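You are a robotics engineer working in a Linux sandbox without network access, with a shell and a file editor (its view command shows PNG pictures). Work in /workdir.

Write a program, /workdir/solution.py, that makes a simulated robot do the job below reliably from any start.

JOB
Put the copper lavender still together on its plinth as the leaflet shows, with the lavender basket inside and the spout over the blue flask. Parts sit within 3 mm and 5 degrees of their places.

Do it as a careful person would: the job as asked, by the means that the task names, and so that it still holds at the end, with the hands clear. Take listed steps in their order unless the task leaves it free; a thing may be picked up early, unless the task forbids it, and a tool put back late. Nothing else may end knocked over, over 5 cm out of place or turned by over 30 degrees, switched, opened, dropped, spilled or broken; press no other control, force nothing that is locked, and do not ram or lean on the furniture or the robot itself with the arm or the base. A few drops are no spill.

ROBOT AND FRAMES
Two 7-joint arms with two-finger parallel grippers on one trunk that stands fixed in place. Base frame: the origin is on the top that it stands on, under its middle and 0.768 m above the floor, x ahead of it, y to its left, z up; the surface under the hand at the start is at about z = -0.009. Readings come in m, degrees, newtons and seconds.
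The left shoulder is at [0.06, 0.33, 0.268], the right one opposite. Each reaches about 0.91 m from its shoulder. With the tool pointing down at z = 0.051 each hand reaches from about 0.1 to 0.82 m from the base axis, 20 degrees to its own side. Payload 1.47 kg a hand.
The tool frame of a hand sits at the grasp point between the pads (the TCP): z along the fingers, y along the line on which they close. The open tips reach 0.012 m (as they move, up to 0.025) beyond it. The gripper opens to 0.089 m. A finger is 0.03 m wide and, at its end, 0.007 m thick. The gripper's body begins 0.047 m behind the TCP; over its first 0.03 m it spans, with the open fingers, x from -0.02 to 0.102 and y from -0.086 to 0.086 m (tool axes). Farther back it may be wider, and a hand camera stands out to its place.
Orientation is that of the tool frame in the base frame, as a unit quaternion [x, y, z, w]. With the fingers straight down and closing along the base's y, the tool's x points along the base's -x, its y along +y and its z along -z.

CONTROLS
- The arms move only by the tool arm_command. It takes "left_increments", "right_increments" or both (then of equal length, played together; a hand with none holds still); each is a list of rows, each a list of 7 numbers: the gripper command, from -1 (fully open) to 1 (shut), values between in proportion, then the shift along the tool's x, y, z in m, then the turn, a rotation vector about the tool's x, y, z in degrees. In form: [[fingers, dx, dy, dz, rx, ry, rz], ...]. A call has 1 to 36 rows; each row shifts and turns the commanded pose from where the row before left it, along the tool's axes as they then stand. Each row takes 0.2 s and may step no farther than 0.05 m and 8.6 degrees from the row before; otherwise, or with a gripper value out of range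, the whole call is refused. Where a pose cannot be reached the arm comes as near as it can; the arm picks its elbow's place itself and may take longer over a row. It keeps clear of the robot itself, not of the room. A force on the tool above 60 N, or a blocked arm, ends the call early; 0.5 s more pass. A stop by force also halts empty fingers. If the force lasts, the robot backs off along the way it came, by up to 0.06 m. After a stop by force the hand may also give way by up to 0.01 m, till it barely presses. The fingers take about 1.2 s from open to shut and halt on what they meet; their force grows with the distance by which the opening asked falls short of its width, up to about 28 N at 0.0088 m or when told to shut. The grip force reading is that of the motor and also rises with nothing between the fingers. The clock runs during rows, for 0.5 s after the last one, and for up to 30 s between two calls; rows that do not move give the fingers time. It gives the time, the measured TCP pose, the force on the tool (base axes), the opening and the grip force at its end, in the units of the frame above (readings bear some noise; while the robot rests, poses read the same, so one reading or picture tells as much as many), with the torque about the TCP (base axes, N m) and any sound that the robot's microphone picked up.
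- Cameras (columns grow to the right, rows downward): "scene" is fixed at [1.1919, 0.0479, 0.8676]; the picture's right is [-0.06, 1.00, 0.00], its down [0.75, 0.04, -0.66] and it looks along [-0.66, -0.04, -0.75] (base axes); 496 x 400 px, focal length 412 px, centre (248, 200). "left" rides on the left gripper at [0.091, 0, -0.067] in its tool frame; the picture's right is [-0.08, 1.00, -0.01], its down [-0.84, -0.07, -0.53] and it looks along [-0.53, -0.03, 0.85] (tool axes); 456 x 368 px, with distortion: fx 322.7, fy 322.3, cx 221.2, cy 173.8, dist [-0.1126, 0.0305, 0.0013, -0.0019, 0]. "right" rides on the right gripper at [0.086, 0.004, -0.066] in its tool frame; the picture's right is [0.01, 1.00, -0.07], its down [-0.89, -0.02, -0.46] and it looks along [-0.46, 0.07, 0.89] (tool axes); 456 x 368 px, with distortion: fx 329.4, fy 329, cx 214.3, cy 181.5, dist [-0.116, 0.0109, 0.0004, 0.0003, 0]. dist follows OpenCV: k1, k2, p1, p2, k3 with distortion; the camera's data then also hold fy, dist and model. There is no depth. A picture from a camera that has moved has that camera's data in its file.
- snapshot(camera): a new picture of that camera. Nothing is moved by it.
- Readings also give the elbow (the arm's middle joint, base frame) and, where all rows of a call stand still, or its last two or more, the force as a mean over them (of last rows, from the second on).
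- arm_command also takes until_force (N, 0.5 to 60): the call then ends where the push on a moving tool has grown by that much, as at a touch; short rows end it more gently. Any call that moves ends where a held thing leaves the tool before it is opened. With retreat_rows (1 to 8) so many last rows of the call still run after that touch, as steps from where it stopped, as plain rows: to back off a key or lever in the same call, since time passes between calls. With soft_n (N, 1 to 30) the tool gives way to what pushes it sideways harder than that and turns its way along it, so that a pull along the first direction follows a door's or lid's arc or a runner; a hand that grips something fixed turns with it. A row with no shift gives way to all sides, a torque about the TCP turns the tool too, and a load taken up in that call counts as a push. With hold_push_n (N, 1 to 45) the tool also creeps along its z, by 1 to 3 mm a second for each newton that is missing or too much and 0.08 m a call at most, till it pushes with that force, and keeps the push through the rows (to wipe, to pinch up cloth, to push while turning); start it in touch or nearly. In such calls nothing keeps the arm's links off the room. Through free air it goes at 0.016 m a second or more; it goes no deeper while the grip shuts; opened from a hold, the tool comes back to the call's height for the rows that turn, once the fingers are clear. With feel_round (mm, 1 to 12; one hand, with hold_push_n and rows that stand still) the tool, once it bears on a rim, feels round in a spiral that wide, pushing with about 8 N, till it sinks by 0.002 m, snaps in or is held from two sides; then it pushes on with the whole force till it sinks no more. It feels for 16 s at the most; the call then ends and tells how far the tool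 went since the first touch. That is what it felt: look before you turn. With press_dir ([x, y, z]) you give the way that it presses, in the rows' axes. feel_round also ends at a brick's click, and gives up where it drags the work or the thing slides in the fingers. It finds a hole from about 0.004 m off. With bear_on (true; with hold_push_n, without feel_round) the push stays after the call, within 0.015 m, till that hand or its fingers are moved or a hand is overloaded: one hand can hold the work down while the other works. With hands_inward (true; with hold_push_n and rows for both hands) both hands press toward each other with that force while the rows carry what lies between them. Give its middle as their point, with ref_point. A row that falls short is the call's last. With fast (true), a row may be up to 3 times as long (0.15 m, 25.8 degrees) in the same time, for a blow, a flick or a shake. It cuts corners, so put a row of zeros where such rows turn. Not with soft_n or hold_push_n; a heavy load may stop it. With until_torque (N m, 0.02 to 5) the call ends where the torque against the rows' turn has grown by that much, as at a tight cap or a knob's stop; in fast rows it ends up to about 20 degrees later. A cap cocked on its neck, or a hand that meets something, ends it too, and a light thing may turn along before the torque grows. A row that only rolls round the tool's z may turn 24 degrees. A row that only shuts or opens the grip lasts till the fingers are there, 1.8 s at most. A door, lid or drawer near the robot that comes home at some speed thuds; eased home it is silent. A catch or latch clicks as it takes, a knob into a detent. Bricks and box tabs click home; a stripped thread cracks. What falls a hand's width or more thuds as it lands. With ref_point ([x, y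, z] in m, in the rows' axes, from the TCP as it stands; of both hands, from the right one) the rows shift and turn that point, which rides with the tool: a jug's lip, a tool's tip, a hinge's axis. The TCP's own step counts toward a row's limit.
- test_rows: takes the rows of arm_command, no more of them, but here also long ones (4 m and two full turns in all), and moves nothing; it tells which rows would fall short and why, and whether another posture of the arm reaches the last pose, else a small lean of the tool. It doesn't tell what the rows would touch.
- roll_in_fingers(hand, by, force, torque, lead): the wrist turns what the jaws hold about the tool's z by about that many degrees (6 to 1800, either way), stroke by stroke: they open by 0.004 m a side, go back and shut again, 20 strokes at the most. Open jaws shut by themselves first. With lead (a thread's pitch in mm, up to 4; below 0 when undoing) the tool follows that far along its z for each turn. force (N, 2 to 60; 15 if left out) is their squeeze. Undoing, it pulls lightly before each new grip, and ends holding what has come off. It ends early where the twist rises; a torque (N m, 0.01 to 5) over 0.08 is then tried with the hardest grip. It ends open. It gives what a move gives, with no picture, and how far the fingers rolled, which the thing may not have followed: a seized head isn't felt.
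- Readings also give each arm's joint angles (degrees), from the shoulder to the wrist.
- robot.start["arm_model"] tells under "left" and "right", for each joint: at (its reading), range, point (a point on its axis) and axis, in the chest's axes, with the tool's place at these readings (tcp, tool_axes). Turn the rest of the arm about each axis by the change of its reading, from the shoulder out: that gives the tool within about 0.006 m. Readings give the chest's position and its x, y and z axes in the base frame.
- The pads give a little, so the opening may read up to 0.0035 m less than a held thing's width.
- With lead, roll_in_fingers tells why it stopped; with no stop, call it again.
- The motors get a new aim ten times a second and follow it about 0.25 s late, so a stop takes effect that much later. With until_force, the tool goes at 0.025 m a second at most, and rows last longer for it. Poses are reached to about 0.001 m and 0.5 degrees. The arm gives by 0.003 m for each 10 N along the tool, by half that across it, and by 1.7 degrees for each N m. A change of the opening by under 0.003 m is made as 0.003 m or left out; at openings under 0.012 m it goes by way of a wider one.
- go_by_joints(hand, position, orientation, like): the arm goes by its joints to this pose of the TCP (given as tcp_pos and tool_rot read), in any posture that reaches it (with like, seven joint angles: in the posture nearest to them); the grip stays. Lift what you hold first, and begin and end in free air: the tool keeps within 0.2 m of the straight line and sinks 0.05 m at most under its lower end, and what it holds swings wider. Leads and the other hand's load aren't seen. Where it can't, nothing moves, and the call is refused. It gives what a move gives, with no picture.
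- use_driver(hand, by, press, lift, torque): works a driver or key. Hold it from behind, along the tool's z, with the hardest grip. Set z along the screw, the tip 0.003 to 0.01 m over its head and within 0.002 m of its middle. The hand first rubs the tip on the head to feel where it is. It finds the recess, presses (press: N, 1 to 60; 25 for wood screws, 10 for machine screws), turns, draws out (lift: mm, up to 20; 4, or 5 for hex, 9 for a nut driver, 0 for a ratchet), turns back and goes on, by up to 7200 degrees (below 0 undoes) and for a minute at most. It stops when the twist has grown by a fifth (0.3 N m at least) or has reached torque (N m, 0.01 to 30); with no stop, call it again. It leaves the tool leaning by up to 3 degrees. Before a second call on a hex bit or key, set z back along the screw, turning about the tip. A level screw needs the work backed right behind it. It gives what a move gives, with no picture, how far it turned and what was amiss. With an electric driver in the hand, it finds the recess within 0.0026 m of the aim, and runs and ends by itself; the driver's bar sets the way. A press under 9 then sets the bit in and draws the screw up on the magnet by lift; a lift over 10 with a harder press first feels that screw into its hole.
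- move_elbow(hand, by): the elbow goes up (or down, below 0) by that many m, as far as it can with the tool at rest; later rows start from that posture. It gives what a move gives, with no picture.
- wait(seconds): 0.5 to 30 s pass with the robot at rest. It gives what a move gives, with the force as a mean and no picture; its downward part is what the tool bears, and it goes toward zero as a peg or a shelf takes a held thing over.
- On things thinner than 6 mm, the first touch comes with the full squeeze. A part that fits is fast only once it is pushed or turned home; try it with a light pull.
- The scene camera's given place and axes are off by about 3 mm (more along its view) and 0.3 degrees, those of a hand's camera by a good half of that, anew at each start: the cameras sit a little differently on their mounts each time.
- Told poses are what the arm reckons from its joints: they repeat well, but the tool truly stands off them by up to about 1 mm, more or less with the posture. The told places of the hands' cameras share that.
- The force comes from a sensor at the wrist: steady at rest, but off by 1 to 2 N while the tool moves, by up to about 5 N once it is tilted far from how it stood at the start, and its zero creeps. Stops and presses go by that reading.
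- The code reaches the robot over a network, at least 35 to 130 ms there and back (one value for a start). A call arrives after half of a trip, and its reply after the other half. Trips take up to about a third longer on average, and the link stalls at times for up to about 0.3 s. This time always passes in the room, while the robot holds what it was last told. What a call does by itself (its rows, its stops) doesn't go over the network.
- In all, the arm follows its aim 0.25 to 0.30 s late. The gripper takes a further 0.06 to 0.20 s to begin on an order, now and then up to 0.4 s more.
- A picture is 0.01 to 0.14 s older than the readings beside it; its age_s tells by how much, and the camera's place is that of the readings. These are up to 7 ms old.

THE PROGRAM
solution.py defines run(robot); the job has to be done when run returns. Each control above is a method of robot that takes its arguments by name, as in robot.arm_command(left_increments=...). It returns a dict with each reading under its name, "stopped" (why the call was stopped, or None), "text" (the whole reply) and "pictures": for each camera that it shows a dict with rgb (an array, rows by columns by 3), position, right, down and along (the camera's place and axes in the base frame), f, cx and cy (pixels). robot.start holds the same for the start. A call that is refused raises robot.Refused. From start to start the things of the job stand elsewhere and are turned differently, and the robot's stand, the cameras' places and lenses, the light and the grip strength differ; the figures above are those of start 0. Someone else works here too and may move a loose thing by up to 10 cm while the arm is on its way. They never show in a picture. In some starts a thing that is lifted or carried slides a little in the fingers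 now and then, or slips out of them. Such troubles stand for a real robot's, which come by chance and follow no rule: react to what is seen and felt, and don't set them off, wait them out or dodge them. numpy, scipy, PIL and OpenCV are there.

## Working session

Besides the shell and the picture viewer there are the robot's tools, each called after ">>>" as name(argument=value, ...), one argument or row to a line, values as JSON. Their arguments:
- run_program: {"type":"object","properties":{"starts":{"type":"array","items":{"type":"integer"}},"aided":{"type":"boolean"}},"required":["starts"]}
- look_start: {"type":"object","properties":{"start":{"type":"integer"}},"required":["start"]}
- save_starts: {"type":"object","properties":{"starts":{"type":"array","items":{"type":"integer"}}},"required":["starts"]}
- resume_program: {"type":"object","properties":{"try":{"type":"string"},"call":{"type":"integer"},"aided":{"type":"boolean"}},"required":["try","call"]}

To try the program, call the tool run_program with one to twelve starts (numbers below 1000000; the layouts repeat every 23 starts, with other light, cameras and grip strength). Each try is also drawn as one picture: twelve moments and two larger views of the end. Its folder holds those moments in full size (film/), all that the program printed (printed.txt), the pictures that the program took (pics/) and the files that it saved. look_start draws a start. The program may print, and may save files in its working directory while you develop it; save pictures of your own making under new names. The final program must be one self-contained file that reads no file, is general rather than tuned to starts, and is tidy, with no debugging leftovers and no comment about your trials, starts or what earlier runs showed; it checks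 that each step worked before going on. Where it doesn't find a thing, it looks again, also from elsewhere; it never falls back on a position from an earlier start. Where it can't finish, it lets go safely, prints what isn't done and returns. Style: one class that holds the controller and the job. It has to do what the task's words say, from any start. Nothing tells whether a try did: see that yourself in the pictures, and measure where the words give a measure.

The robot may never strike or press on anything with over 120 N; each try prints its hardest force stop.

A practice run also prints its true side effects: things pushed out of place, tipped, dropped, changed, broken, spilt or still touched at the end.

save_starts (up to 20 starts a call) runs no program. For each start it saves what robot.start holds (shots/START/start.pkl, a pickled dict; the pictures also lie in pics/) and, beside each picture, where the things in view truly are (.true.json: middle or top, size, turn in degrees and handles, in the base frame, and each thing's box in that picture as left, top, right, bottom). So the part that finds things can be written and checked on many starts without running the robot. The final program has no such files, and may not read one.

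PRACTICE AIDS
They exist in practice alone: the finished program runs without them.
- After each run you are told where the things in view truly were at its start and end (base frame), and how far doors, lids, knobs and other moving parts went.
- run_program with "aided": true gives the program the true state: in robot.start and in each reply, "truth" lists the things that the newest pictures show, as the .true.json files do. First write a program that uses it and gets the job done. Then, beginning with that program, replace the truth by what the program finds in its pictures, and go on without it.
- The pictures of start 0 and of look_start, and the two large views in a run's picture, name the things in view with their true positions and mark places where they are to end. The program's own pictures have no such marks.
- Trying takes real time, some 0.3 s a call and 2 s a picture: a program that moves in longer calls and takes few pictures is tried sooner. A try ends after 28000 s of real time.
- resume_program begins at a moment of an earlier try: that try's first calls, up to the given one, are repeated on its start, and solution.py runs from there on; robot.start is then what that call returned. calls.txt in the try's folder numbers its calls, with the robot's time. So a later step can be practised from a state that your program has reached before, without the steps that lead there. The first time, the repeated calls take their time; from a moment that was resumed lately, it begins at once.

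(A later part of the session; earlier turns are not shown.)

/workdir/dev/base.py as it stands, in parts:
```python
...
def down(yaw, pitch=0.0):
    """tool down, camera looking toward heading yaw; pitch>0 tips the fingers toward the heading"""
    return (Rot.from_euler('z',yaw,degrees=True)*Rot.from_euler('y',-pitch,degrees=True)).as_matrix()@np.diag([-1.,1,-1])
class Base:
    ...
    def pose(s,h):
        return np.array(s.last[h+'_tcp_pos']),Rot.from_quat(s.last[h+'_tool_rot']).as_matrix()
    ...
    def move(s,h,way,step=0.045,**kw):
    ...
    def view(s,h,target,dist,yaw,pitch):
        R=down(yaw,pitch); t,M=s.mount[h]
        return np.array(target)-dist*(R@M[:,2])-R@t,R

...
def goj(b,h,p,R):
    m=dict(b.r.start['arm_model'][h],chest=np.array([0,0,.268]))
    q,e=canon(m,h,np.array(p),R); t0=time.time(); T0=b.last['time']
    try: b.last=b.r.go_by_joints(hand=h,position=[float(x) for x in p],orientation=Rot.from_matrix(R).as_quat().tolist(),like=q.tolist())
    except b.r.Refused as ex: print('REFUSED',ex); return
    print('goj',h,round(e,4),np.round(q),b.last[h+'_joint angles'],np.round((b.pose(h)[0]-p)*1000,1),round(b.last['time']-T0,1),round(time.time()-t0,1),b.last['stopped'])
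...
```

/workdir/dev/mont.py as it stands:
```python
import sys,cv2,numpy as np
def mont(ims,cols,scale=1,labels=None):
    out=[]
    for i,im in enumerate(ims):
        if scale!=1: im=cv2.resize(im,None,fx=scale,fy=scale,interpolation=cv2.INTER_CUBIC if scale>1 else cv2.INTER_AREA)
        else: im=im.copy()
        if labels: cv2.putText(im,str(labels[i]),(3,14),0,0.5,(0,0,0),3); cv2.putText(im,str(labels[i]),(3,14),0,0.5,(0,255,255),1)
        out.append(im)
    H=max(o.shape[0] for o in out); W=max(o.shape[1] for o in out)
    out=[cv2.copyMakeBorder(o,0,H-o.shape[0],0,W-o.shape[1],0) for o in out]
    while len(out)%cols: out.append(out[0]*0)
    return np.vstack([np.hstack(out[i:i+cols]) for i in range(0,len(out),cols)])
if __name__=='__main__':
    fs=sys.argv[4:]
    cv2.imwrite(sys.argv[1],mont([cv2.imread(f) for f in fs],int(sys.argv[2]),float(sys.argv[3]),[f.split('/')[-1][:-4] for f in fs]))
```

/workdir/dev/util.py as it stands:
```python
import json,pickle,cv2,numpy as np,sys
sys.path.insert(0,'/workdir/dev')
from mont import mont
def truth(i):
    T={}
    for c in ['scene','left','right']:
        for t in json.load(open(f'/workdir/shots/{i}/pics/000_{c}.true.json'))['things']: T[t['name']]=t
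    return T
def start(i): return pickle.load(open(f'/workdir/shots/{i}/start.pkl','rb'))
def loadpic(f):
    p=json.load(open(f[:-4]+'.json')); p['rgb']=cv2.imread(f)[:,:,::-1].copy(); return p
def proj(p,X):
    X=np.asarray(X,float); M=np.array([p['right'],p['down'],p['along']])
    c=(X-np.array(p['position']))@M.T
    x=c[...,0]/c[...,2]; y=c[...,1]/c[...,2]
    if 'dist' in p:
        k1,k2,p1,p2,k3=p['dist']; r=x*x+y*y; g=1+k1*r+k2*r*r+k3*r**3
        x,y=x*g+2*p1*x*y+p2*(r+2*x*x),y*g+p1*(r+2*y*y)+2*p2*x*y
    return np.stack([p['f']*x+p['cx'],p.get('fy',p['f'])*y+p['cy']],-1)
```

>>> run_program(
  starts=[15],
  aided=true,
)

```text
start 15: the program ran to its end; ended at 352 s after 237 calls; force stops 0; side effects: none; picture: runs/006_start15/film.png
truly, at the start (base frame, m): spirit burner middle [0.698, 0.041, 0.027], turned -124.0 degrees; iron fire ring middle [0.258, -0.147, 0.036], turned -68.0 degrees; copper boiler middle [0.624, 0.331, 0.049], turned -153.0 degrees; copper column middle [0.288, -0.411, 0.042], turned -179.0 degrees; lavender basket middle [0.823, 0.189, 0.043], turned -1.0 degrees; onion dome middle [0.436, -0.33, 0.049], turned 106.0 degrees; blue essence flask middle [0.504, -0.223, 0.034], turned 122.0 degrees; cooling pot middle [0.195, -0.269, 0.046], turned -76.0 degrees; cooling coil middle [0.64, 0.178, 0.068], turned 104.0 degrees; swan neck pipe middle [0.584, -0.068, 0.065], turned 50.0 degrees; still plinth middle [0.445, 0.011, 0.055], turned 50.0 degrees; still parts board middle [0.483, -0.02, 0.038], turned 50.0 degrees; leaflet middle [0.434, 0.473, 0.13], turned 39.0 degrees
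truly, at the end (base frame, m): spirit burner middle [0.697, 0.038, 0.027], turned -123.0 degrees; iron fire ring middle [0.259, -0.146, 0.036], turned -68.0 degrees; copper boiler middle [0.624, 0.33, 0.049], turned -153.0 degrees; copper column middle [0.288, -0.412, 0.042], turned 177.0 degrees; lavender basket middle [0.76, 0.199, 0.033], turned 79.0 degrees; onion dome middle [0.436, -0.331, 0.049], turned 106.0 degrees; blue essence flask middle [0.504, -0.223, 0.034], turned 122.0 degrees; cooling pot middle [0.196, -0.269, 0.046], turned -76.0 degrees; cooling coil middle [0.64, 0.178, 0.068], turned 103.0 degrees; swan neck pipe middle [0.58, -0.065, 0.065], turned 56.0 degrees; still plinth middle [0.445, 0.011, 0.055], turned 50.0 degrees; still parts board middle [0.483, -0.02, 0.038], turned 50.0 degrees
truly, parts that move: brown carton front bottom flap turns from 90 (shut) to 0 (open) degrees: 0 at the start, 0 to 0 on the way, 0 at the end; brown carton back bottom flap turns from 90 (shut) to 0 (open) degrees: 0 at the start, 0 to 0 on the way, 0 at the end; brown carton back wall turns from 90 (shut) to 0 (open) degrees: 178 at the start, 178 to 178 on the way, 178 at the end; brown carton right wall turns from 90 (shut) to 0 (open) degrees: 2 at the start, 2 to 2 on the way, 2 at the end
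rr [ 2.3 -1.  26.7] [-0.6 -0.1 -0.1] [] 186.1 [153.7, -65.0, -96.8, 90.6, -65.3, 84.0, 11.5]
goj left 0.0 [ -4. -17.   0. 112.   0.  84.  56.] [-3.9, -16.8, -0.5, 112.6, 0.0, 84.0, 55.6] [-0.1  0.5 -0.1] 2.0 1.3 None
goj right 0.0 [-10. -16.   0. 117.   0.  79.  50.] [-10.0, -15.9, -0.3, 116.6, 0.1, 79.4, 49.9] [ 0.1 -0.4 -0.7] 4.1 2.7 None
goj right 0.0 [ 13.  -2.   0. 112.  60.  68.  81.] [4.4, -2.5, 9.3, 111.9, 60.4, 68.3, 80.8] [-0.5  0.5 -0.5] 2.1 1.3 None
REFUSED it found no way there; nothing moved
0.089 (0.0887, 0.1)
0.05 (0.05, 0.0)
0.0 (0.0, 21.6)
goj left 0.0 [-0. 18. -0. 91.  0. 72. -0.] [0.9, 17.5, -1.1, 90.9, 0.5, 71.4, -0.3] [ 0.6 -1.1  0.9] 2.7 1.7 None
copper boiler grip (0.0564, 26.9) [-1.7, 0.6, 2.2]
copper boiler held [-0.3, 0.0, -4.5] [0.01, -0.06, 0.0] 0.0564
STOP stopped in row 5 (left hand): the force on the tool changed by as much as was asked; the commanded pose now lies on the row's line, as far along as the tool got [0.0, -0.6, -2.4]
left err [ 0.  -0.3  3.1] [-0.3  0.1 -0.1] [] 238.9 [0.3, 26.8, -0.5, 104.1, 0.7, 49.2, -0.6]
goj left 0.0 [15. 25. -0. 80.  0. 75. -0.] [14.4, 25.3, 0.4, 79.6, -0.1, 75.2, 0.2] [-0.3 -0.5 -0.1] 1.3 0.9 None
cooling coil grip (0.0221, 27.8) [-0.3, 0.3, 0.3]
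cooling coil held [0.0, 0.3, -1.3] [-0.03, 0.0, -0.01] 0.0221
REFUSED it found no way there; nothing moved
spirit burner grip (0.0483, 27.6) [0.0, 0.4, 0.1]
left err [ -0.7  -0.2 -16.3] [-0.1  0.1 -0.1] [] 279.6 [23.5, 59.8, 3.7, 25.2, -3.1, 92.8, 0.6]
spirit burner held [0.1, 0.1, -0.7] [0.0, 0.01, -0.01] 0.0483
left err [ -8.1   1.  205.6] [-0.2  0.2  0.8] [] 288.6 [24.0, 59.8, 2.5, 21.6, -2.1, 96.3, 1.4]
STOP stopped in row 1 (left hand): the force on the tool changed by as much as was asked; the commanded pose now lies on the row's line, as far along as the tool got [-0.2, 0.1, 0.3]
left err [ 0.3 -2.9  2.6] [-0.2  0.2  0.4] [] 305.6 [23.4, 58.9, 2.1, 59.1, -1.9, 59.9, 1.4]
left err [ -2.5  -0.5 -11.2] [ 0.  -0.1 -0.1] [] 309.6 [24.2, 63.0, 1.9, 18.4, -1.7, 96.2, 0.3]
REFUSED it found no way there; nothing moved
lavender basket grip (0.0136, 28.1) [-0.1, 0.5, -0.2]
STOP stopped in row 9 (left hand): the held thing left the tool; the commanded pose is now the measured one [-0.1, 0.6, 0.1]
left err [ -0.4   1.8 -17.5] [-0.2  0.1 -0. ] [] 323.1 [1.6, 63.2, 34.4, 28.9, -32.5, 73.4, 7.3]
lavender basket held [-0.4, 0.5, -0.1] [-0.05, -0.08, -0.03] 0.0
left err [ -5.7  -2.3 158.8] [-0.2  0.1 -0.3] [] 334.3 [5.4, 66.1, 33.3, 18.9, -31.9, 79.1, 5.2]
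```

```bash
cd /workdir && head -42 runs/006_start15/printed.txt | sed 's/the force on the tool changed.*tool got//' | cut -c1-170; python3 - <<'E'
import sys; sys.path.insert(0,'dev')
from util import *
log=pickle.load(open('runs/006_start15/log.pkl','rb'))
ims=[];lab=[]
for i,(n,h,p,T,r) in enumerate(log):
    if 'above' in n or 'held' in n or 'basket' in n or 'burner' in n: continue
    ims.append(p['rgb'][::-1,::-1,::-1][20:340,68:388]); lab.append(i)
cv2.imwrite('v/a.png',mont(ims,6,1,lab))
E
```

```text
goj left 0.0 [ -4. -17.   0. 112.   0.  84.  56.] [-4.0, -16.7, -0.4, 112.5, -0.1, 84.1, 55.6] [-0.3 -0.1 -0.5] 4.7 2.8 None
goj right 0.0 [-10. -16.   0. 117.   0.  79.  50.] [-7.5, -16.2, -2.4, 116.8, -0.4, 79.2, 50.1] [ 0.  -0.2  0.2] 4.7 2.6 None
goj left 0.0 [ -4. -17.   0. 112.   0.  84.  56.] [-3.9, -16.7, -0.4, 112.5, -0.1, 84.1, 55.6] [-0.4 -0.2 -0.5] 0.8 0.6 None
goj right 0.0 [-10. -16.   0. 117.   0.  79.  50.] [-7.5, -16.2, -2.4, 116.8, -0.5, 79.2, 50.0] [0.  0.  0.2] 0.8 0.5 None
goj left 0.0 [ 24.  -2.   1. 113.  62.  59.  84.] [11.9, -2.0, 12.1, 113.2, 62.7, 59.1, 84.1] [ 0.1  0.  -0.2] 2.2 1.3 None
goj right 0.0 [26.  2. -0. 98.  0. 80. 26.] [20.7, 1.9, 5.0, 98.0, 0.0, 80.4, 25.4] [-0.2  0.9  0. ] 1.6 1.0 None
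0.089 (0.0887, 0.2)
0.05 (0.05, 0.1)
0.0 (0.0, 22.6)
goj right 0.0 [-20. -49.   0. 152.   0.  77.  -0.] [-18.9, -48.6, -0.6, 152.1, -0.3, 76.6, 0.6] [-0.2  0.  -0.1] 2.2 1.3 None
copper column grip (0.0564, 26.9) [0.3, -0.4, -0.4]
copper column held [0.1, 0.0, -1.7] [0.01, 0.01, -0.01] 0.0564
STOP stopped in row 5 (right hand):  [-0.2, -0.4, -1.3]
right err [ 0.2 -0.8  3.3] [ 0.2  0.2 -0. ] [] 53.7 [-18.5, -27.4, -1.7, 173.5, -1.2, 34.1, 0.6]
goj right 0.0 [ -0. -19.   0. 132.   0.  67.   0.] [-0.2, -18.8, 0.4, 132.3, 0.1, 66.4, 0.0] [ 0.7  1.  -0.3] 1.4 1.0 None
onion dome grip (0.0218, 27.7) [0.0, 0.4, 0.2]
onion dome held [0.4, 0.0, -0.9] [0.0, 0.05, -0.01] 0.0218
STOP stopped in row 4 (right hand):  [0.2, -0.2, 0.1]
goj right 0.0 [ 14.  -3.   0. 117.   0.  66.   0.] [6.2, -3.3, 7.0, 117.0, 0.5, 66.3, -0.6] [ 0.1 -1.4 -0.1] 2.0 1.1 None
blue essence flask grip (0.0377, 28.1) [0.4, -0.2, 0.2]
blue essence flask held [0.2, 0.0, -0.4] [-0.01, 0.03, -0.01] 0.0377
STOP stopped in row 4 (right hand):  [0.3, -0.4, 0.2]
goj right 0.0 [ 33. -41.   0. 148.   0.  73.  -9.] [32.7, -40.9, 0.6, 148.0, 0.4, 73.0, -9.7] [ 0.2 -0.   0.2] 1.5 1.1 None
iron fire ring grip (0.0061, 27.6) [-0.2, -0.3, 0.3]
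iron fire ring held [-0.1, -0.3, -3.0] [-0.06, -0.1, 0.0] 0.0061
STOP stopped in row 2 (right hand):  [0.0, -0.2, -2.2]
right err [-0.9 -0.1 14.6] [ 0.   0.3 -0.2] [] 134.6 [31.9, -22.7, 1.8, 167.3, 1.6, 35.6, -10.3]
goj right 0.0 [ 33. -72.   0. 160.   0.  92. -71.] [33.3, -71.9, -0.3, 160.1, -0.4, 91.8, -70.8] [-0.2  0.3  0.3] 2.0 1.4 None
right err [1.1 0.6 8.6] [ 0.   0.  -0.1] [] 145.9 [80.3, -115.5, -70.7, 181.2, -70.3, 115.1, -22.4]
cooling pot grip (0.0741, 27.0) [0.5, 0.2, -0.3]
right err [ -0.2   0.4 -53.5] [-0.   0.2 -0.1] [] 149.8 [95.1, -97.2, -35.7, 165.2, -37.6, 109.1, -17.8]
cooling pot held [0.4, 0.1, -1.8] [-0.01, 0.06, 0.0] 0.0741
STOP stopped in row 2 (right hand):  [0.2, 1.0, -0.1]
right err [ 1.4  0.9 10.9] [ 0.  -0.2 -0.1] [] 164.1 [80.0, -115.3, -70.7, 181.2, -70.2, 114.9, -22.7]
right err [  1.3   0.4 -71. ] [-0.   0.3 -0.1] [] 166.8 [93.1, -99.0, -39.0, 167.9, -40.6, 108.4, -18.7]
REFUSED it found no way there; nothing moved
right err [-51.8 -22.    0.6] [-0.4 -0.   7.4] [] 170.9 [143.0, -62.5, -86.3, 102.6, -62.5, 87.7, 8.5]
right err [-51.9 -21.3  69.9] [-0.3 -0.2  7.4] [] 172.8 [143.0, -62.5, -86.3, 102.8, -62.7, 87.5, 8.6]
swan neck pipe grip (0.0, 22.4) [-0.2, 0.2, -0.1]
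right err [-51.8 -21.3 -71.2] [-0.3 -0.2  7.4] [] 175.4 [143.0, -62.5, -86.3, 102.8, -62.7, 87.5, 8.6]
swan neck pipe held [-0.1, 0.2, -0.1] [-0.04, -0.02, -0.01] 0.0
right err [ 2.4  0.1 14.6] [-0.4 -0.4  0.1] [] 185.1 [153.6, -65.2, -96.5, 90.9, -65.7, 83.8, 11.8]
```

View /workdir/v/a.png

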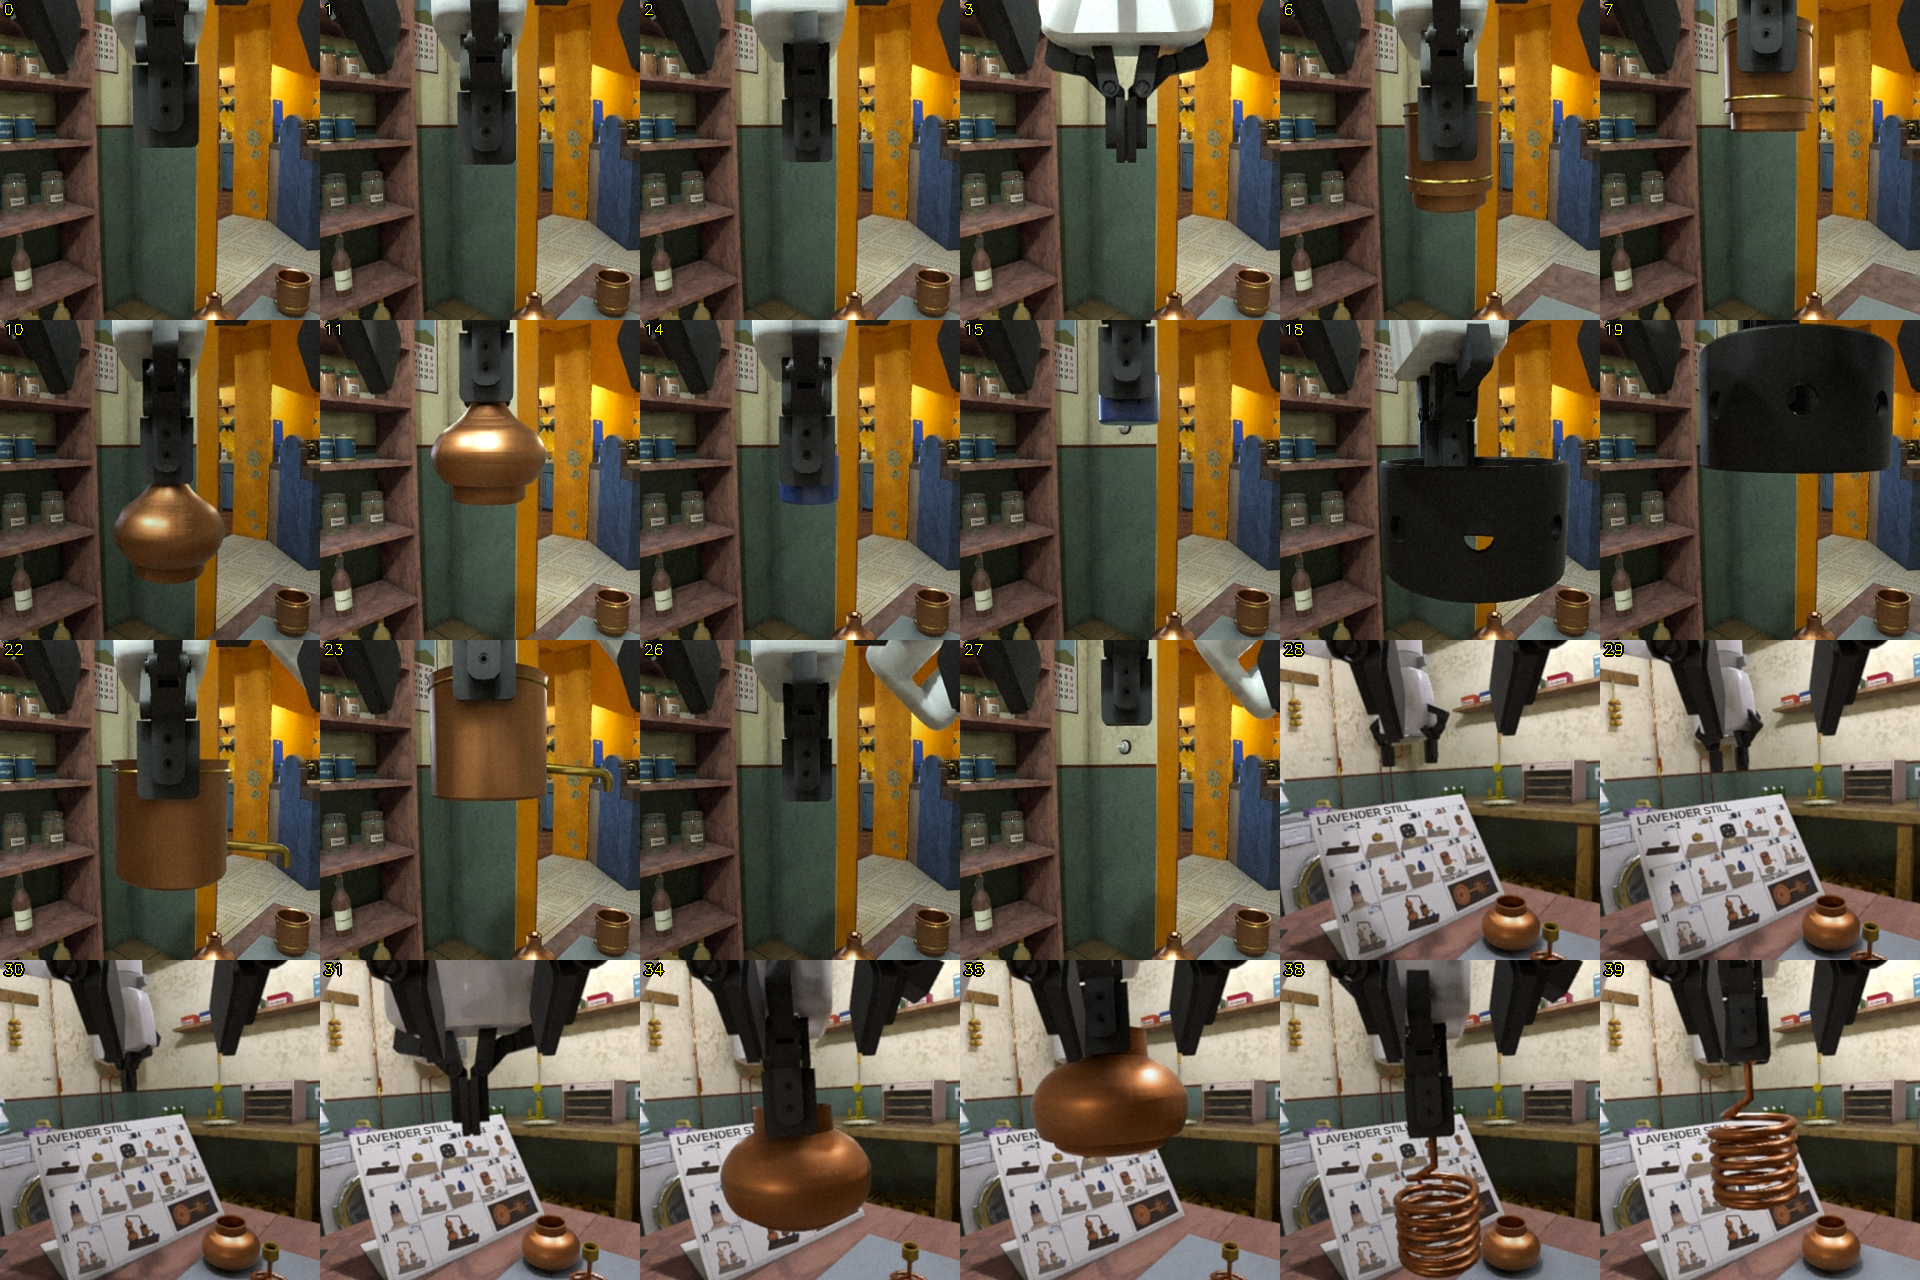

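```bash
cd /workdir
cat >> dev/util.py <<'E'
def scales(T):
    return (T['still plinth']['size'][0]+T['swan neck pipe']['size'][0]+T['cooling pot']['size'][0])/(0.316+0.1475+0.1172),sum(T[n]['size'][2] for n in('cooling coil','swan neck pipe','still plinth','onion dome'))/(0.1155+0.1018+0.0896+0.077)
def side(p,base,sxy,sz,hw=60,z0=-10,z1=90,k=5,u=None):
    d=base-p['position']
    if u is None: u=np.array([d[1],-d[0],0]); u/=np.linalg.norm(u)
    xs=np.arange(-hw*k,hw*k)/k; zs=np.arange(z1*k,z0*k,-1)/k
    X=base+xs[None,:,None]*u*sxy/1000+zs[:,None,None]*np.array([0,0,sz/1000])
    q=(proj(p,X)-0.5).astype(np.float32)
    im=cv2.remap(p['rgb'][:,:,::-1],q[...,0],q[...,1],cv2.INTER_CUBIC); im=(255*(im/255.)**0.7).astype(np.uint8)
    g=im.copy()
    for x in range(-hw//10*10,hw,10): cv2.line(g,((x+hw)*k,0),((x+hw)*k,9999),(255,255,0),1); cv2.putText(im,str(x),((x+hw)*k,len(zs)-3),0,0.35,(0,255,0),1)
    for z in range(z0,z1,10): cv2.line(g,(0,(z1-z)*k),(9999,(z1-z)*k),(255,255,0),1); cv2.putText(im,str(z),(0,(z1-z)*k),0,0.35,(0,255,0),1)
    return cv2.addWeighted(im,0.75,g,0.25,0)
E
python3 - <<'E'
import sys; sys.path.insert(0,'dev')
from util import *
log=pickle.load(open('runs/006_start15/log.pkl','rb'))
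sxy,sz=scales(truth(15)); print(sxy,sz)
ims=[]
for i in (7,11,10,23,35,39):
    n,h,p,T,r=log[i]; t=T[n]; b=np.array(t['centre']); b[2]-=t['size'][2]/2; a=np.radians(t['yaw']); u=None
    if 'pot' in n: u=np.array([np.cos(a),np.sin(a),0])
    print(t,r[('left' if h=='right' else 'right')+'_tcp_pos'])
    ims.append(side(p,b,sxy,sz,u=u,hw=62))
cv2.imwrite('v/a.png',mont(ims,3,1))
E
```

```text
1.0246254520406406 1.015889554571503
{'name': 'copper column', 'centre': [0.499, -0.12, 0.358], 'size': [0.058, 0.058, 0.066], 'yaw': -163.0, 'tilt': 0, 'foot_top_z': [0.325, 0.391]} [0.4992, -0.1199, 0.3796]
{'name': 'onion dome', 'centre': [0.5, -0.12, 0.333], 'size': [0.075, 0.075, 0.078], 'yaw': 106.0, 'tilt': 0, 'foot_top_z': [0.294, 0.372]} [0.5, -0.1197, 0.3801]
{'name': 'onion dome', 'centre': [0.5, -0.121, 0.284], 'size': [0.075, 0.075, 0.078], 'yaw': 106.0, 'tilt': 0, 'foot_top_z': [0.244, 0.323]} [0.4999, -0.1211, 0.3306]
{'name': 'cooling pot', 'centre': [0.478, -0.12, 0.346], 'size': [0.12, 0.075, 0.073], 'yaw': 180.0, 'tilt': 0, 'foot_top_z': [0.309, 0.384]} [0.5009, -0.1199, 0.3798]
{'name': 'copper boiler', 'centre': [0.499, 0.05, 0.336], 'size': [0.11, 0.107, 0.078], 'yaw': -153.0, 'tilt': 0, 'foot_top_z': [0.296, 0.376]} [0.4996, 0.0495, 0.3798]
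{'name': 'cooling coil', 'centre': [0.5, 0.049, 0.318], 'size': [0.066, 0.063, 0.117], 'yaw': 118.0, 'tilt': 0, 'foot_top_z': [0.259, 0.376]} [0.4999, 0.0496, 0.3801]
```

View /workdir/v/a.png

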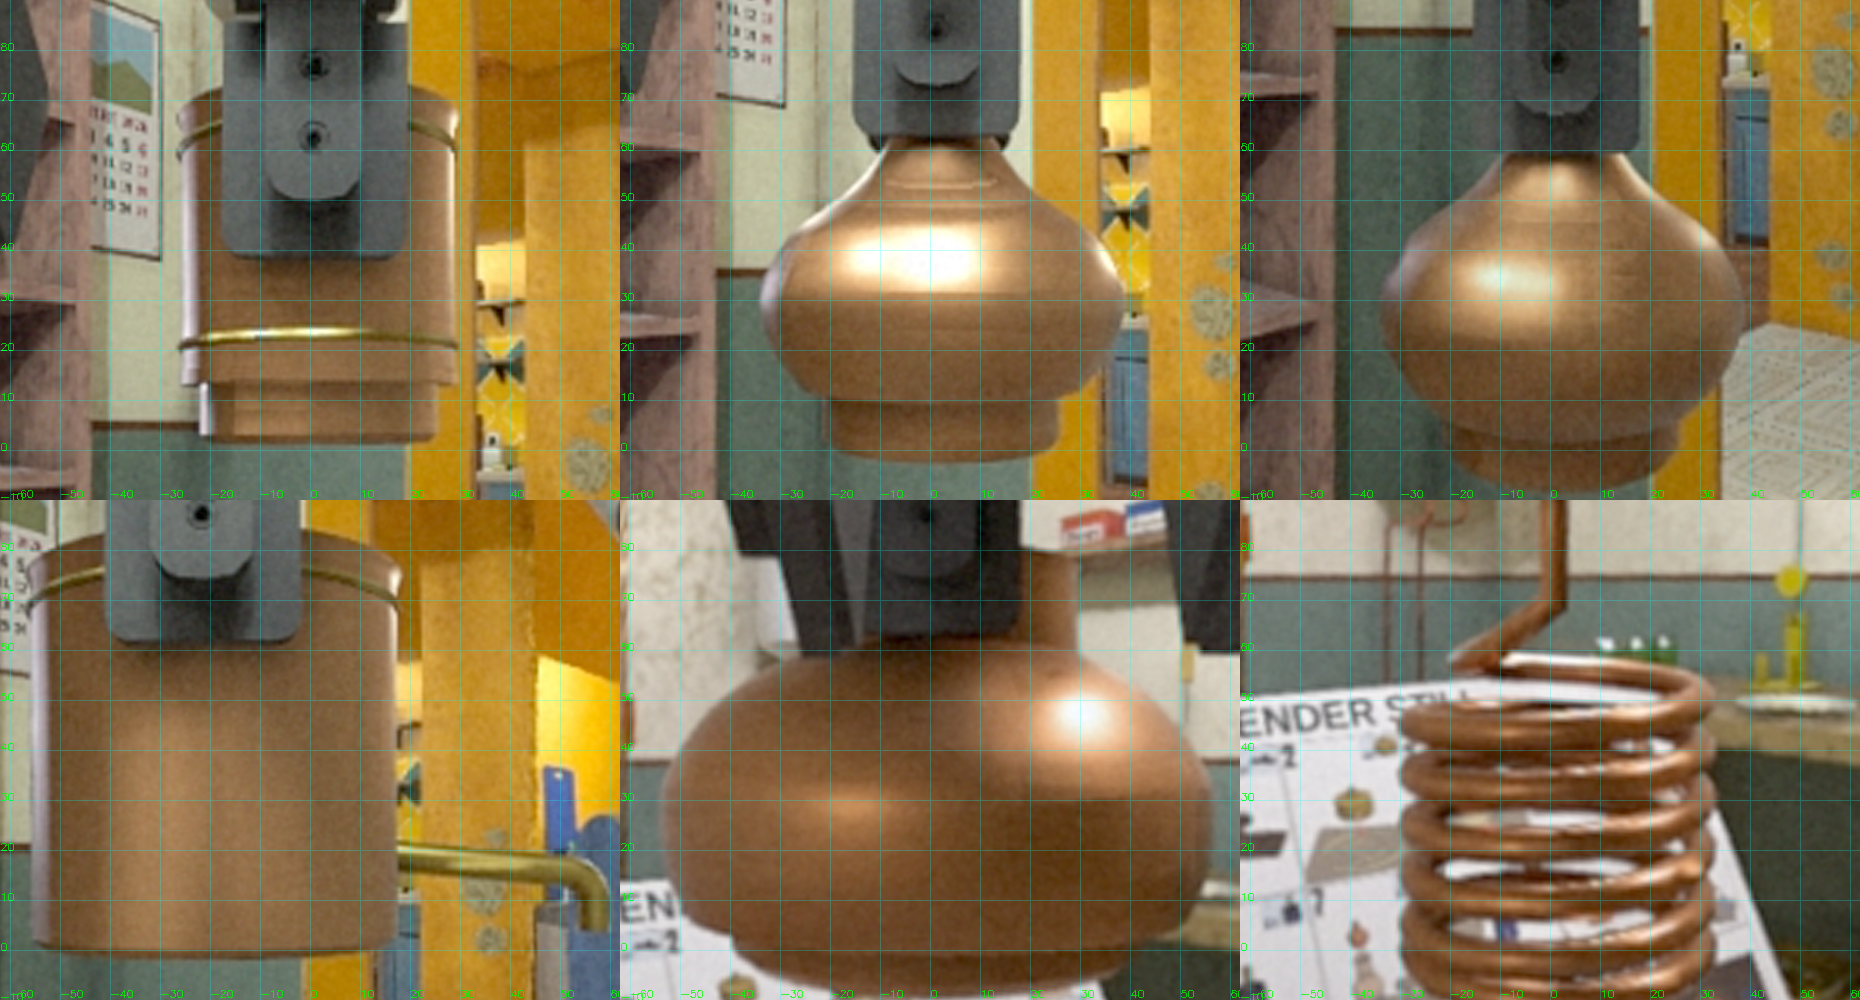

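```bash
cd /workdir && python3 - <<'E'
import sys; sys.path.insert(0,'dev')
from util import *
log=pickle.load(open('runs/006_start15/log.pkl','rb'))
ims=[];lab=[]
for i,(n,h,p,T,r) in enumerate(log):
    if 'above' in n or 'held' in n:
        ims.append(p['rgb'][::-1,::-1,::-1]); lab.append(i)
cv2.imwrite('v/a.png',mont(ims,5,0.8,lab))
E
cat dev/base.py > solution.py; cat >> solution.py <<'E'
def run(robot):
    b=Base(robot)
    T={t['name']:t for t in robot.start['truth']}
    log=[]
    def snap(n,h):
        b.last=robot.wait(seconds=0.5)
        r=robot.snapshot(camera=h); log.append((n,h,r['pictures'][h],{t['name']:t for t in r['truth']},{k:v for k,v in b.last.items() if k not in('pictures','truth')}))
        pickle.dump(log,open('log.pkl','wb'))
    park={'left':(np.array([0.5,0.5,0.36]),down(-120)),'right':(np.array([0.45,-0.5,0.33]),down(120))}
    for h in park: goj(b,h,*park[h])
    def C(n,dx=0,dz=0):
        t=T[n]; a=np.radians(t['yaw']); return np.array(t['centre'])+[np.cos(a)*dx,np.sin(a)*dx,dz]
    P='still plinth'; S='swan neck pipe'
    V={'right':[('onion dome',C('onion dome'),[(180,-32,.17),(60,20,.2)]),('copper column',C('copper column'),[(180,-32,.17),(180,-50,.17)]),('cooling pot',C('cooling pot',-.02),[(180,-32,.19),(180,-50,.19)]),
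       ('blue essence flask',C('blue essence flask'),[(180,-32,.17),(45,25,.2)]),(P,C(P,-.08,-.02),[(180,-32,.2),(150,0,.22),(120,25,.24)]),(S,C(S),[(40,20,.24)])],
       'left':[('lavender basket',C('lavender basket'),[(-45,30,.18)]),('spirit burner',C('spirit burner'),[(-60,30,.19)]),(S,C(S),[(180,-32,.25),(180,-75,.22)]),(P,C(P,.05),[(180,10,.25)]),('cooling coil',C('cooling coil',0,.03),[(180,20,.18)])]}
    for h,l in V.items():
        for n,c,vs in l:
            for yaw,pitch,dist in vs:
                p,R=b.view(h,c,dist,yaw,pitch); p[2]=max(p[2],0.11)
                goj(b,h,p+[0,0,0.1],R)
                if np.linalg.norm(b.pose(h)[0]-p)>0.11: continue
                b.move(h,[(p,R)],0.03); snap(n,h); b.move(h,[(p+[0,0,0.1],R)])
        goj(b,h,*park[h])
E
```

```text
(no output)
```

View /workdir/v/a.png

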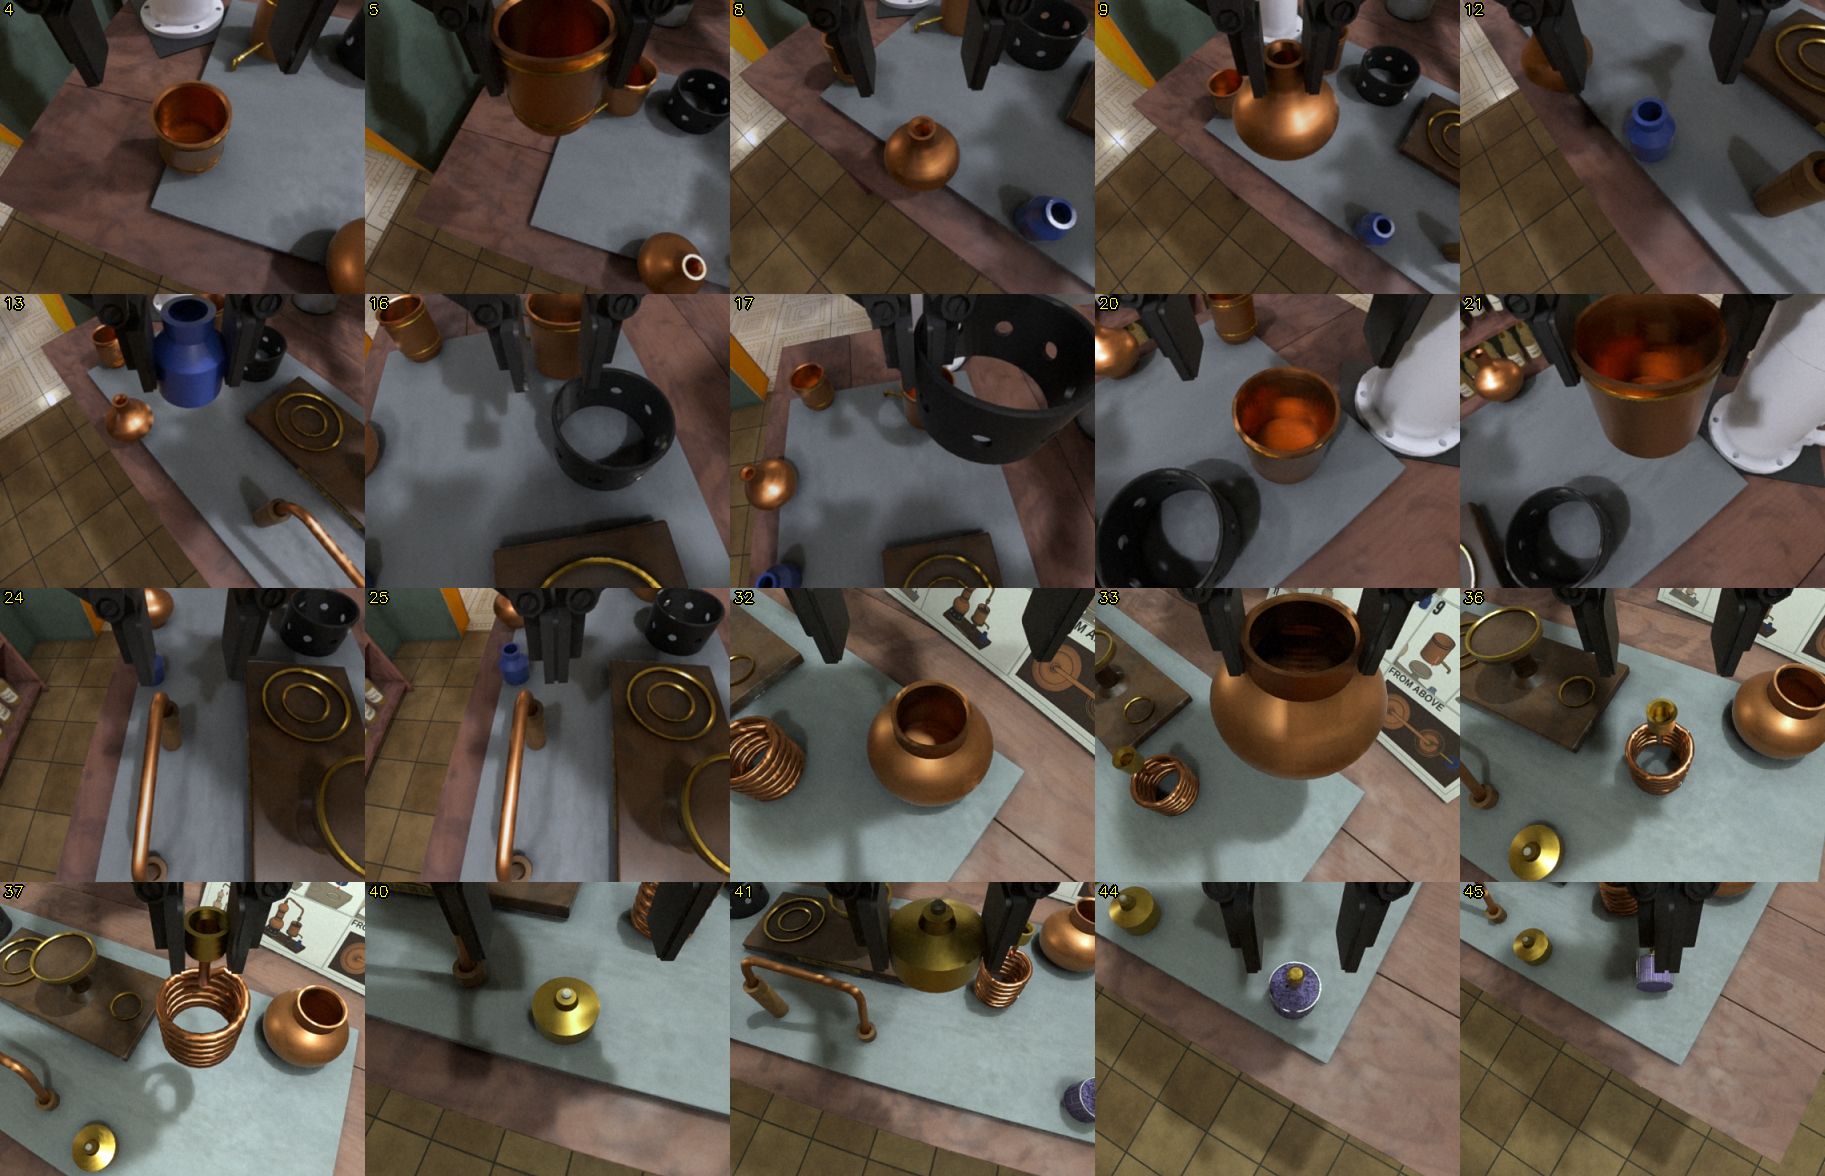

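>>> run_program(
  starts=[12],
  aided=true,
)

```text
start 12: the program ran to its end; ended at 126 s after 94 calls; force stops 0; side effects: none; picture: runs/007_start12/film.png
truly, at the start (base frame, m): spirit burner middle [0.651, 0.189, 0.022], turned 142.0 degrees; iron fire ring middle [0.418, -0.263, 0.031], turned -51.0 degrees; copper boiler middle [0.398, 0.309, 0.043], turned -130.0 degrees; copper column middle [0.693, -0.294, 0.037], turned 2.0 degrees; lavender basket middle [0.678, 0.348, 0.037], turned -101.0 degrees; onion dome middle [0.665, -0.396, 0.043], turned -11.0 degrees; blue essence flask middle [0.689, -0.205, 0.029], turned 70.0 degrees; cooling pot middle [0.522, -0.441, 0.04], turned -20.0 degrees; cooling coil middle [0.463, 0.215, 0.061], turned -56.0 degrees; swan neck pipe middle [0.644, 0.004, 0.058], turned 92.0 degrees; still plinth middle [0.492, -0.031, 0.049], turned 92.0 degrees; leaflet middle [0.239, 0.242, 0.127], turned 91.0 degrees; still parts board middle [0.54, -0.029, 0.032], turned 92.0 degrees
truly, at the end (base frame, m): spirit burner middle [0.651, 0.189, 0.022], turned 142.0 degrees; iron fire ring middle [0.418, -0.263, 0.031], turned -51.0 degrees; copper boiler middle [0.398, 0.309, 0.043], turned -130.0 degrees; copper column middle [0.693, -0.294, 0.037], turned 2.0 degrees; lavender basket middle [0.678, 0.348, 0.037], turned -101.0 degrees; onion dome middle [0.665, -0.396, 0.043], turned -11.0 degrees; blue essence flask middle [0.689, -0.205, 0.029], turned 70.0 degrees; cooling pot middle [0.522, -0.441, 0.04], turned -20.0 degrees; cooling coil middle [0.463, 0.215, 0.061], turned -56.0 degrees; swan neck pipe middle [0.644, 0.004, 0.058], turned 92.0 degrees
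truly, parts that move: brown carton back bottom flap turns from 90 (shut) to 0 (open) degrees: 0 at the start, 0 to 0 on the way, 0 at the end; brown carton back wall turns from 90 (shut) to 0 (open) degrees: 178 at the start, 178 to 178 on the way, 178 at the end
7 -0.5 -0.2] 4.2 2.1 None
goj right 0.0 [ -8.   4.   1. 129.  13.  16. -18.] [-11.8, 4.2, 5.1, 128.5, 11.6, 16.0, -17.0] [0.5 0.  0.2] 2.1 1.2 None
goj right 0.0 [-19.  19.   1.  95.  21.  64.  93.] [-17.2, 19.1, -0.4, 94.6, 21.9, 63.6, 93.1] [ 0.3 -0.  -0.3] 3.0 1.8 None
goj right 0.0 [  4.   8.  -1. 124.  -6.  16.   8.] [-0.1, 8.3, 3.4, 123.6, -7.9, 16.2, 10.1] [-0.4  0.6  0.2] 2.6 1.5 None
goj right 0.0 [ 39.   8. -35. 140.  -0. -16.   6.] [36.5, 7.8, -32.0, 139.7, 3.2, -16.1, 2.9] [0.  0.3 0.7] 1.5 0.9 None
goj right 0.0 [-13. -27.  -3. 155.  20.  22. -33.] [-12.6, -27.1, -3.6, 155.5, 19.3, 21.7, -32.2] [-0.3 -0.5  0.4] 1.9 1.1 None
goj right 0.0 [ 19. -37. -29. 170.  48. -10. -64.] [16.9, -37.6, -30.4, 171.6, 36.6, -9.2, -55.0] [-0.7 -0.4 -0.8] 1.5 0.9 None
goj right 0.0 [ 15.  10.  -3. 121. -18.  19.  28.] [18.8, 10.0, -6.8, 120.6, -16.5, 18.9, 26.6] [ 0.2 -0.3 -0.3] 2.4 1.4 None
goj right 0.0 [  1.  12.   3. 112.  25.  40. 122.] [2.6, 12.1, 1.6, 111.5, 24.9, 39.9, 122.3] [-0.2  0.4 -0.1] 2.7 1.4 None
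goj right 0.0 [ 30. -18.   3. 146. -34.  29.  60.] [27.9, -17.8, 4.5, 145.9, -33.8, 28.1, 59.0] [-0.   0.6  0.2] 2.0 1.3 None
goj right 0.0 [ 24.   5.   0. 108.  -0.  67.  54.] [22.8, 5.3, 0.9, 107.6, 0.1, 67.0, 53.7] [-0.1  0.6  0.2] 1.6 1.0 None
goj right 0.0 [  5.  12.   1. 102.  23.  78.  58.] [4.8, 12.3, 1.0, 101.8, 22.9, 77.7, 58.5] [-0.2 -0.3  0.6] 1.3 0.8 None
goj right 0.0 [ 27.   8.   0. 107.   6.  46. 164.] [26.2, 7.8, 1.4, 107.2, 5.6, 45.6, 164.1] [-0.2  0.6 -0.1] 2.9 1.8 None
goj right 0.0 [-24. -10.   0. 111.  -0.  79.  36.] [-21.7, -10.6, -1.6, 111.5, -0.4, 79.0, 36.9] [-0.2  0.1  0.2] 3.3 2.0 None
goj left 0.0 [-16.  13.   4. 111.  35.  45. 100.] [-17.3, 13.0, 5.5, 110.7, 34.9, 44.5, 100.1] [ 0.4 -0.6 -0. ] 2.0 1.3 None
goj left 0.0 [ -1.  10.   3. 114.  36.  45.  98.] [-1.0, 10.2, 2.7, 114.1, 36.2, 44.9, 98.0] [ 0.1  1.9 -0.2] 2.0 1.2 None
goj left 0.0 [ 37.  13.  -2.  99. -25.  44.  50.] [36.5, 12.9, -1.4, 98.9, -25.5, 44.4, 50.0] [-0.4  0.3  0.3] 2.8 1.6 None
goj left 0.0 [  44.    9.    3.  130. -115.   52.  142.] [46.8, 8.9, 0.5, 130.4, -115.2, 51.6, 142.3] [-0.2  0.4  0. ] 2.6 1.5 None
goj left 0.0 [29. 33.  0. 61.  5. 94. 30.] [28.8, 33.3, 1.1, 61.4, 4.6, 94.0, 29.8] [ 0.4  0.5 -0.3] 3.1 1.8 None
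goj left 0.0 [12. 13.  0. 93.  4. 93. 12.] [15.2, 12.6, -3.1, 93.5, 4.6, 93.5, 11.5] [-0.1 -0.1  0.1] 2.3 1.2 None
goj left 0.0 [-21.  -1.  -0.  96.   0.  85.  39.] [-12.4, -1.0, -8.5, 96.4, 0.0, 84.7, 39.0] [ 0.3 -1.3  0.2] 2.3 1.2 None
```

```bash
cd /workdir && python3 - <<'E'
import sys; sys.path.insert(0,'dev')
from util import *
log=pickle.load(open('runs/007_start12/log.pkl','rb')); T=truth(12); sxy,sz=scales(T); print(sxy,sz)
ims=[];lab=[]
for i,(n,h,p,_,r) in enumerate(log):
    if 'plinth' in n or 'pipe' in n: im=p['rgb'][:,44:-44]
    else:
        c=proj(p,T[n]['centre']); r=max(T[n]['size'])*0.7*p['f']/np.linalg.norm(p['position']-T[n]['centre'])
        im=cv2.getRectSubPix(p['rgb'],(int(2*r),)*2,tuple(np.clip(c,0,360)))
    im=(255*(im/255.)**0.75).astype(np.uint8)
    ims.append(cv2.resize(im[::-1,::-1,::-1],(320,320),interpolation=cv2.INTER_CUBIC)); lab.append(i)
cv2.imwrite('v/a.png',mont(ims,6,1,lab))
E
```

```text
0.9970724987084553 0.9611878093253451
```

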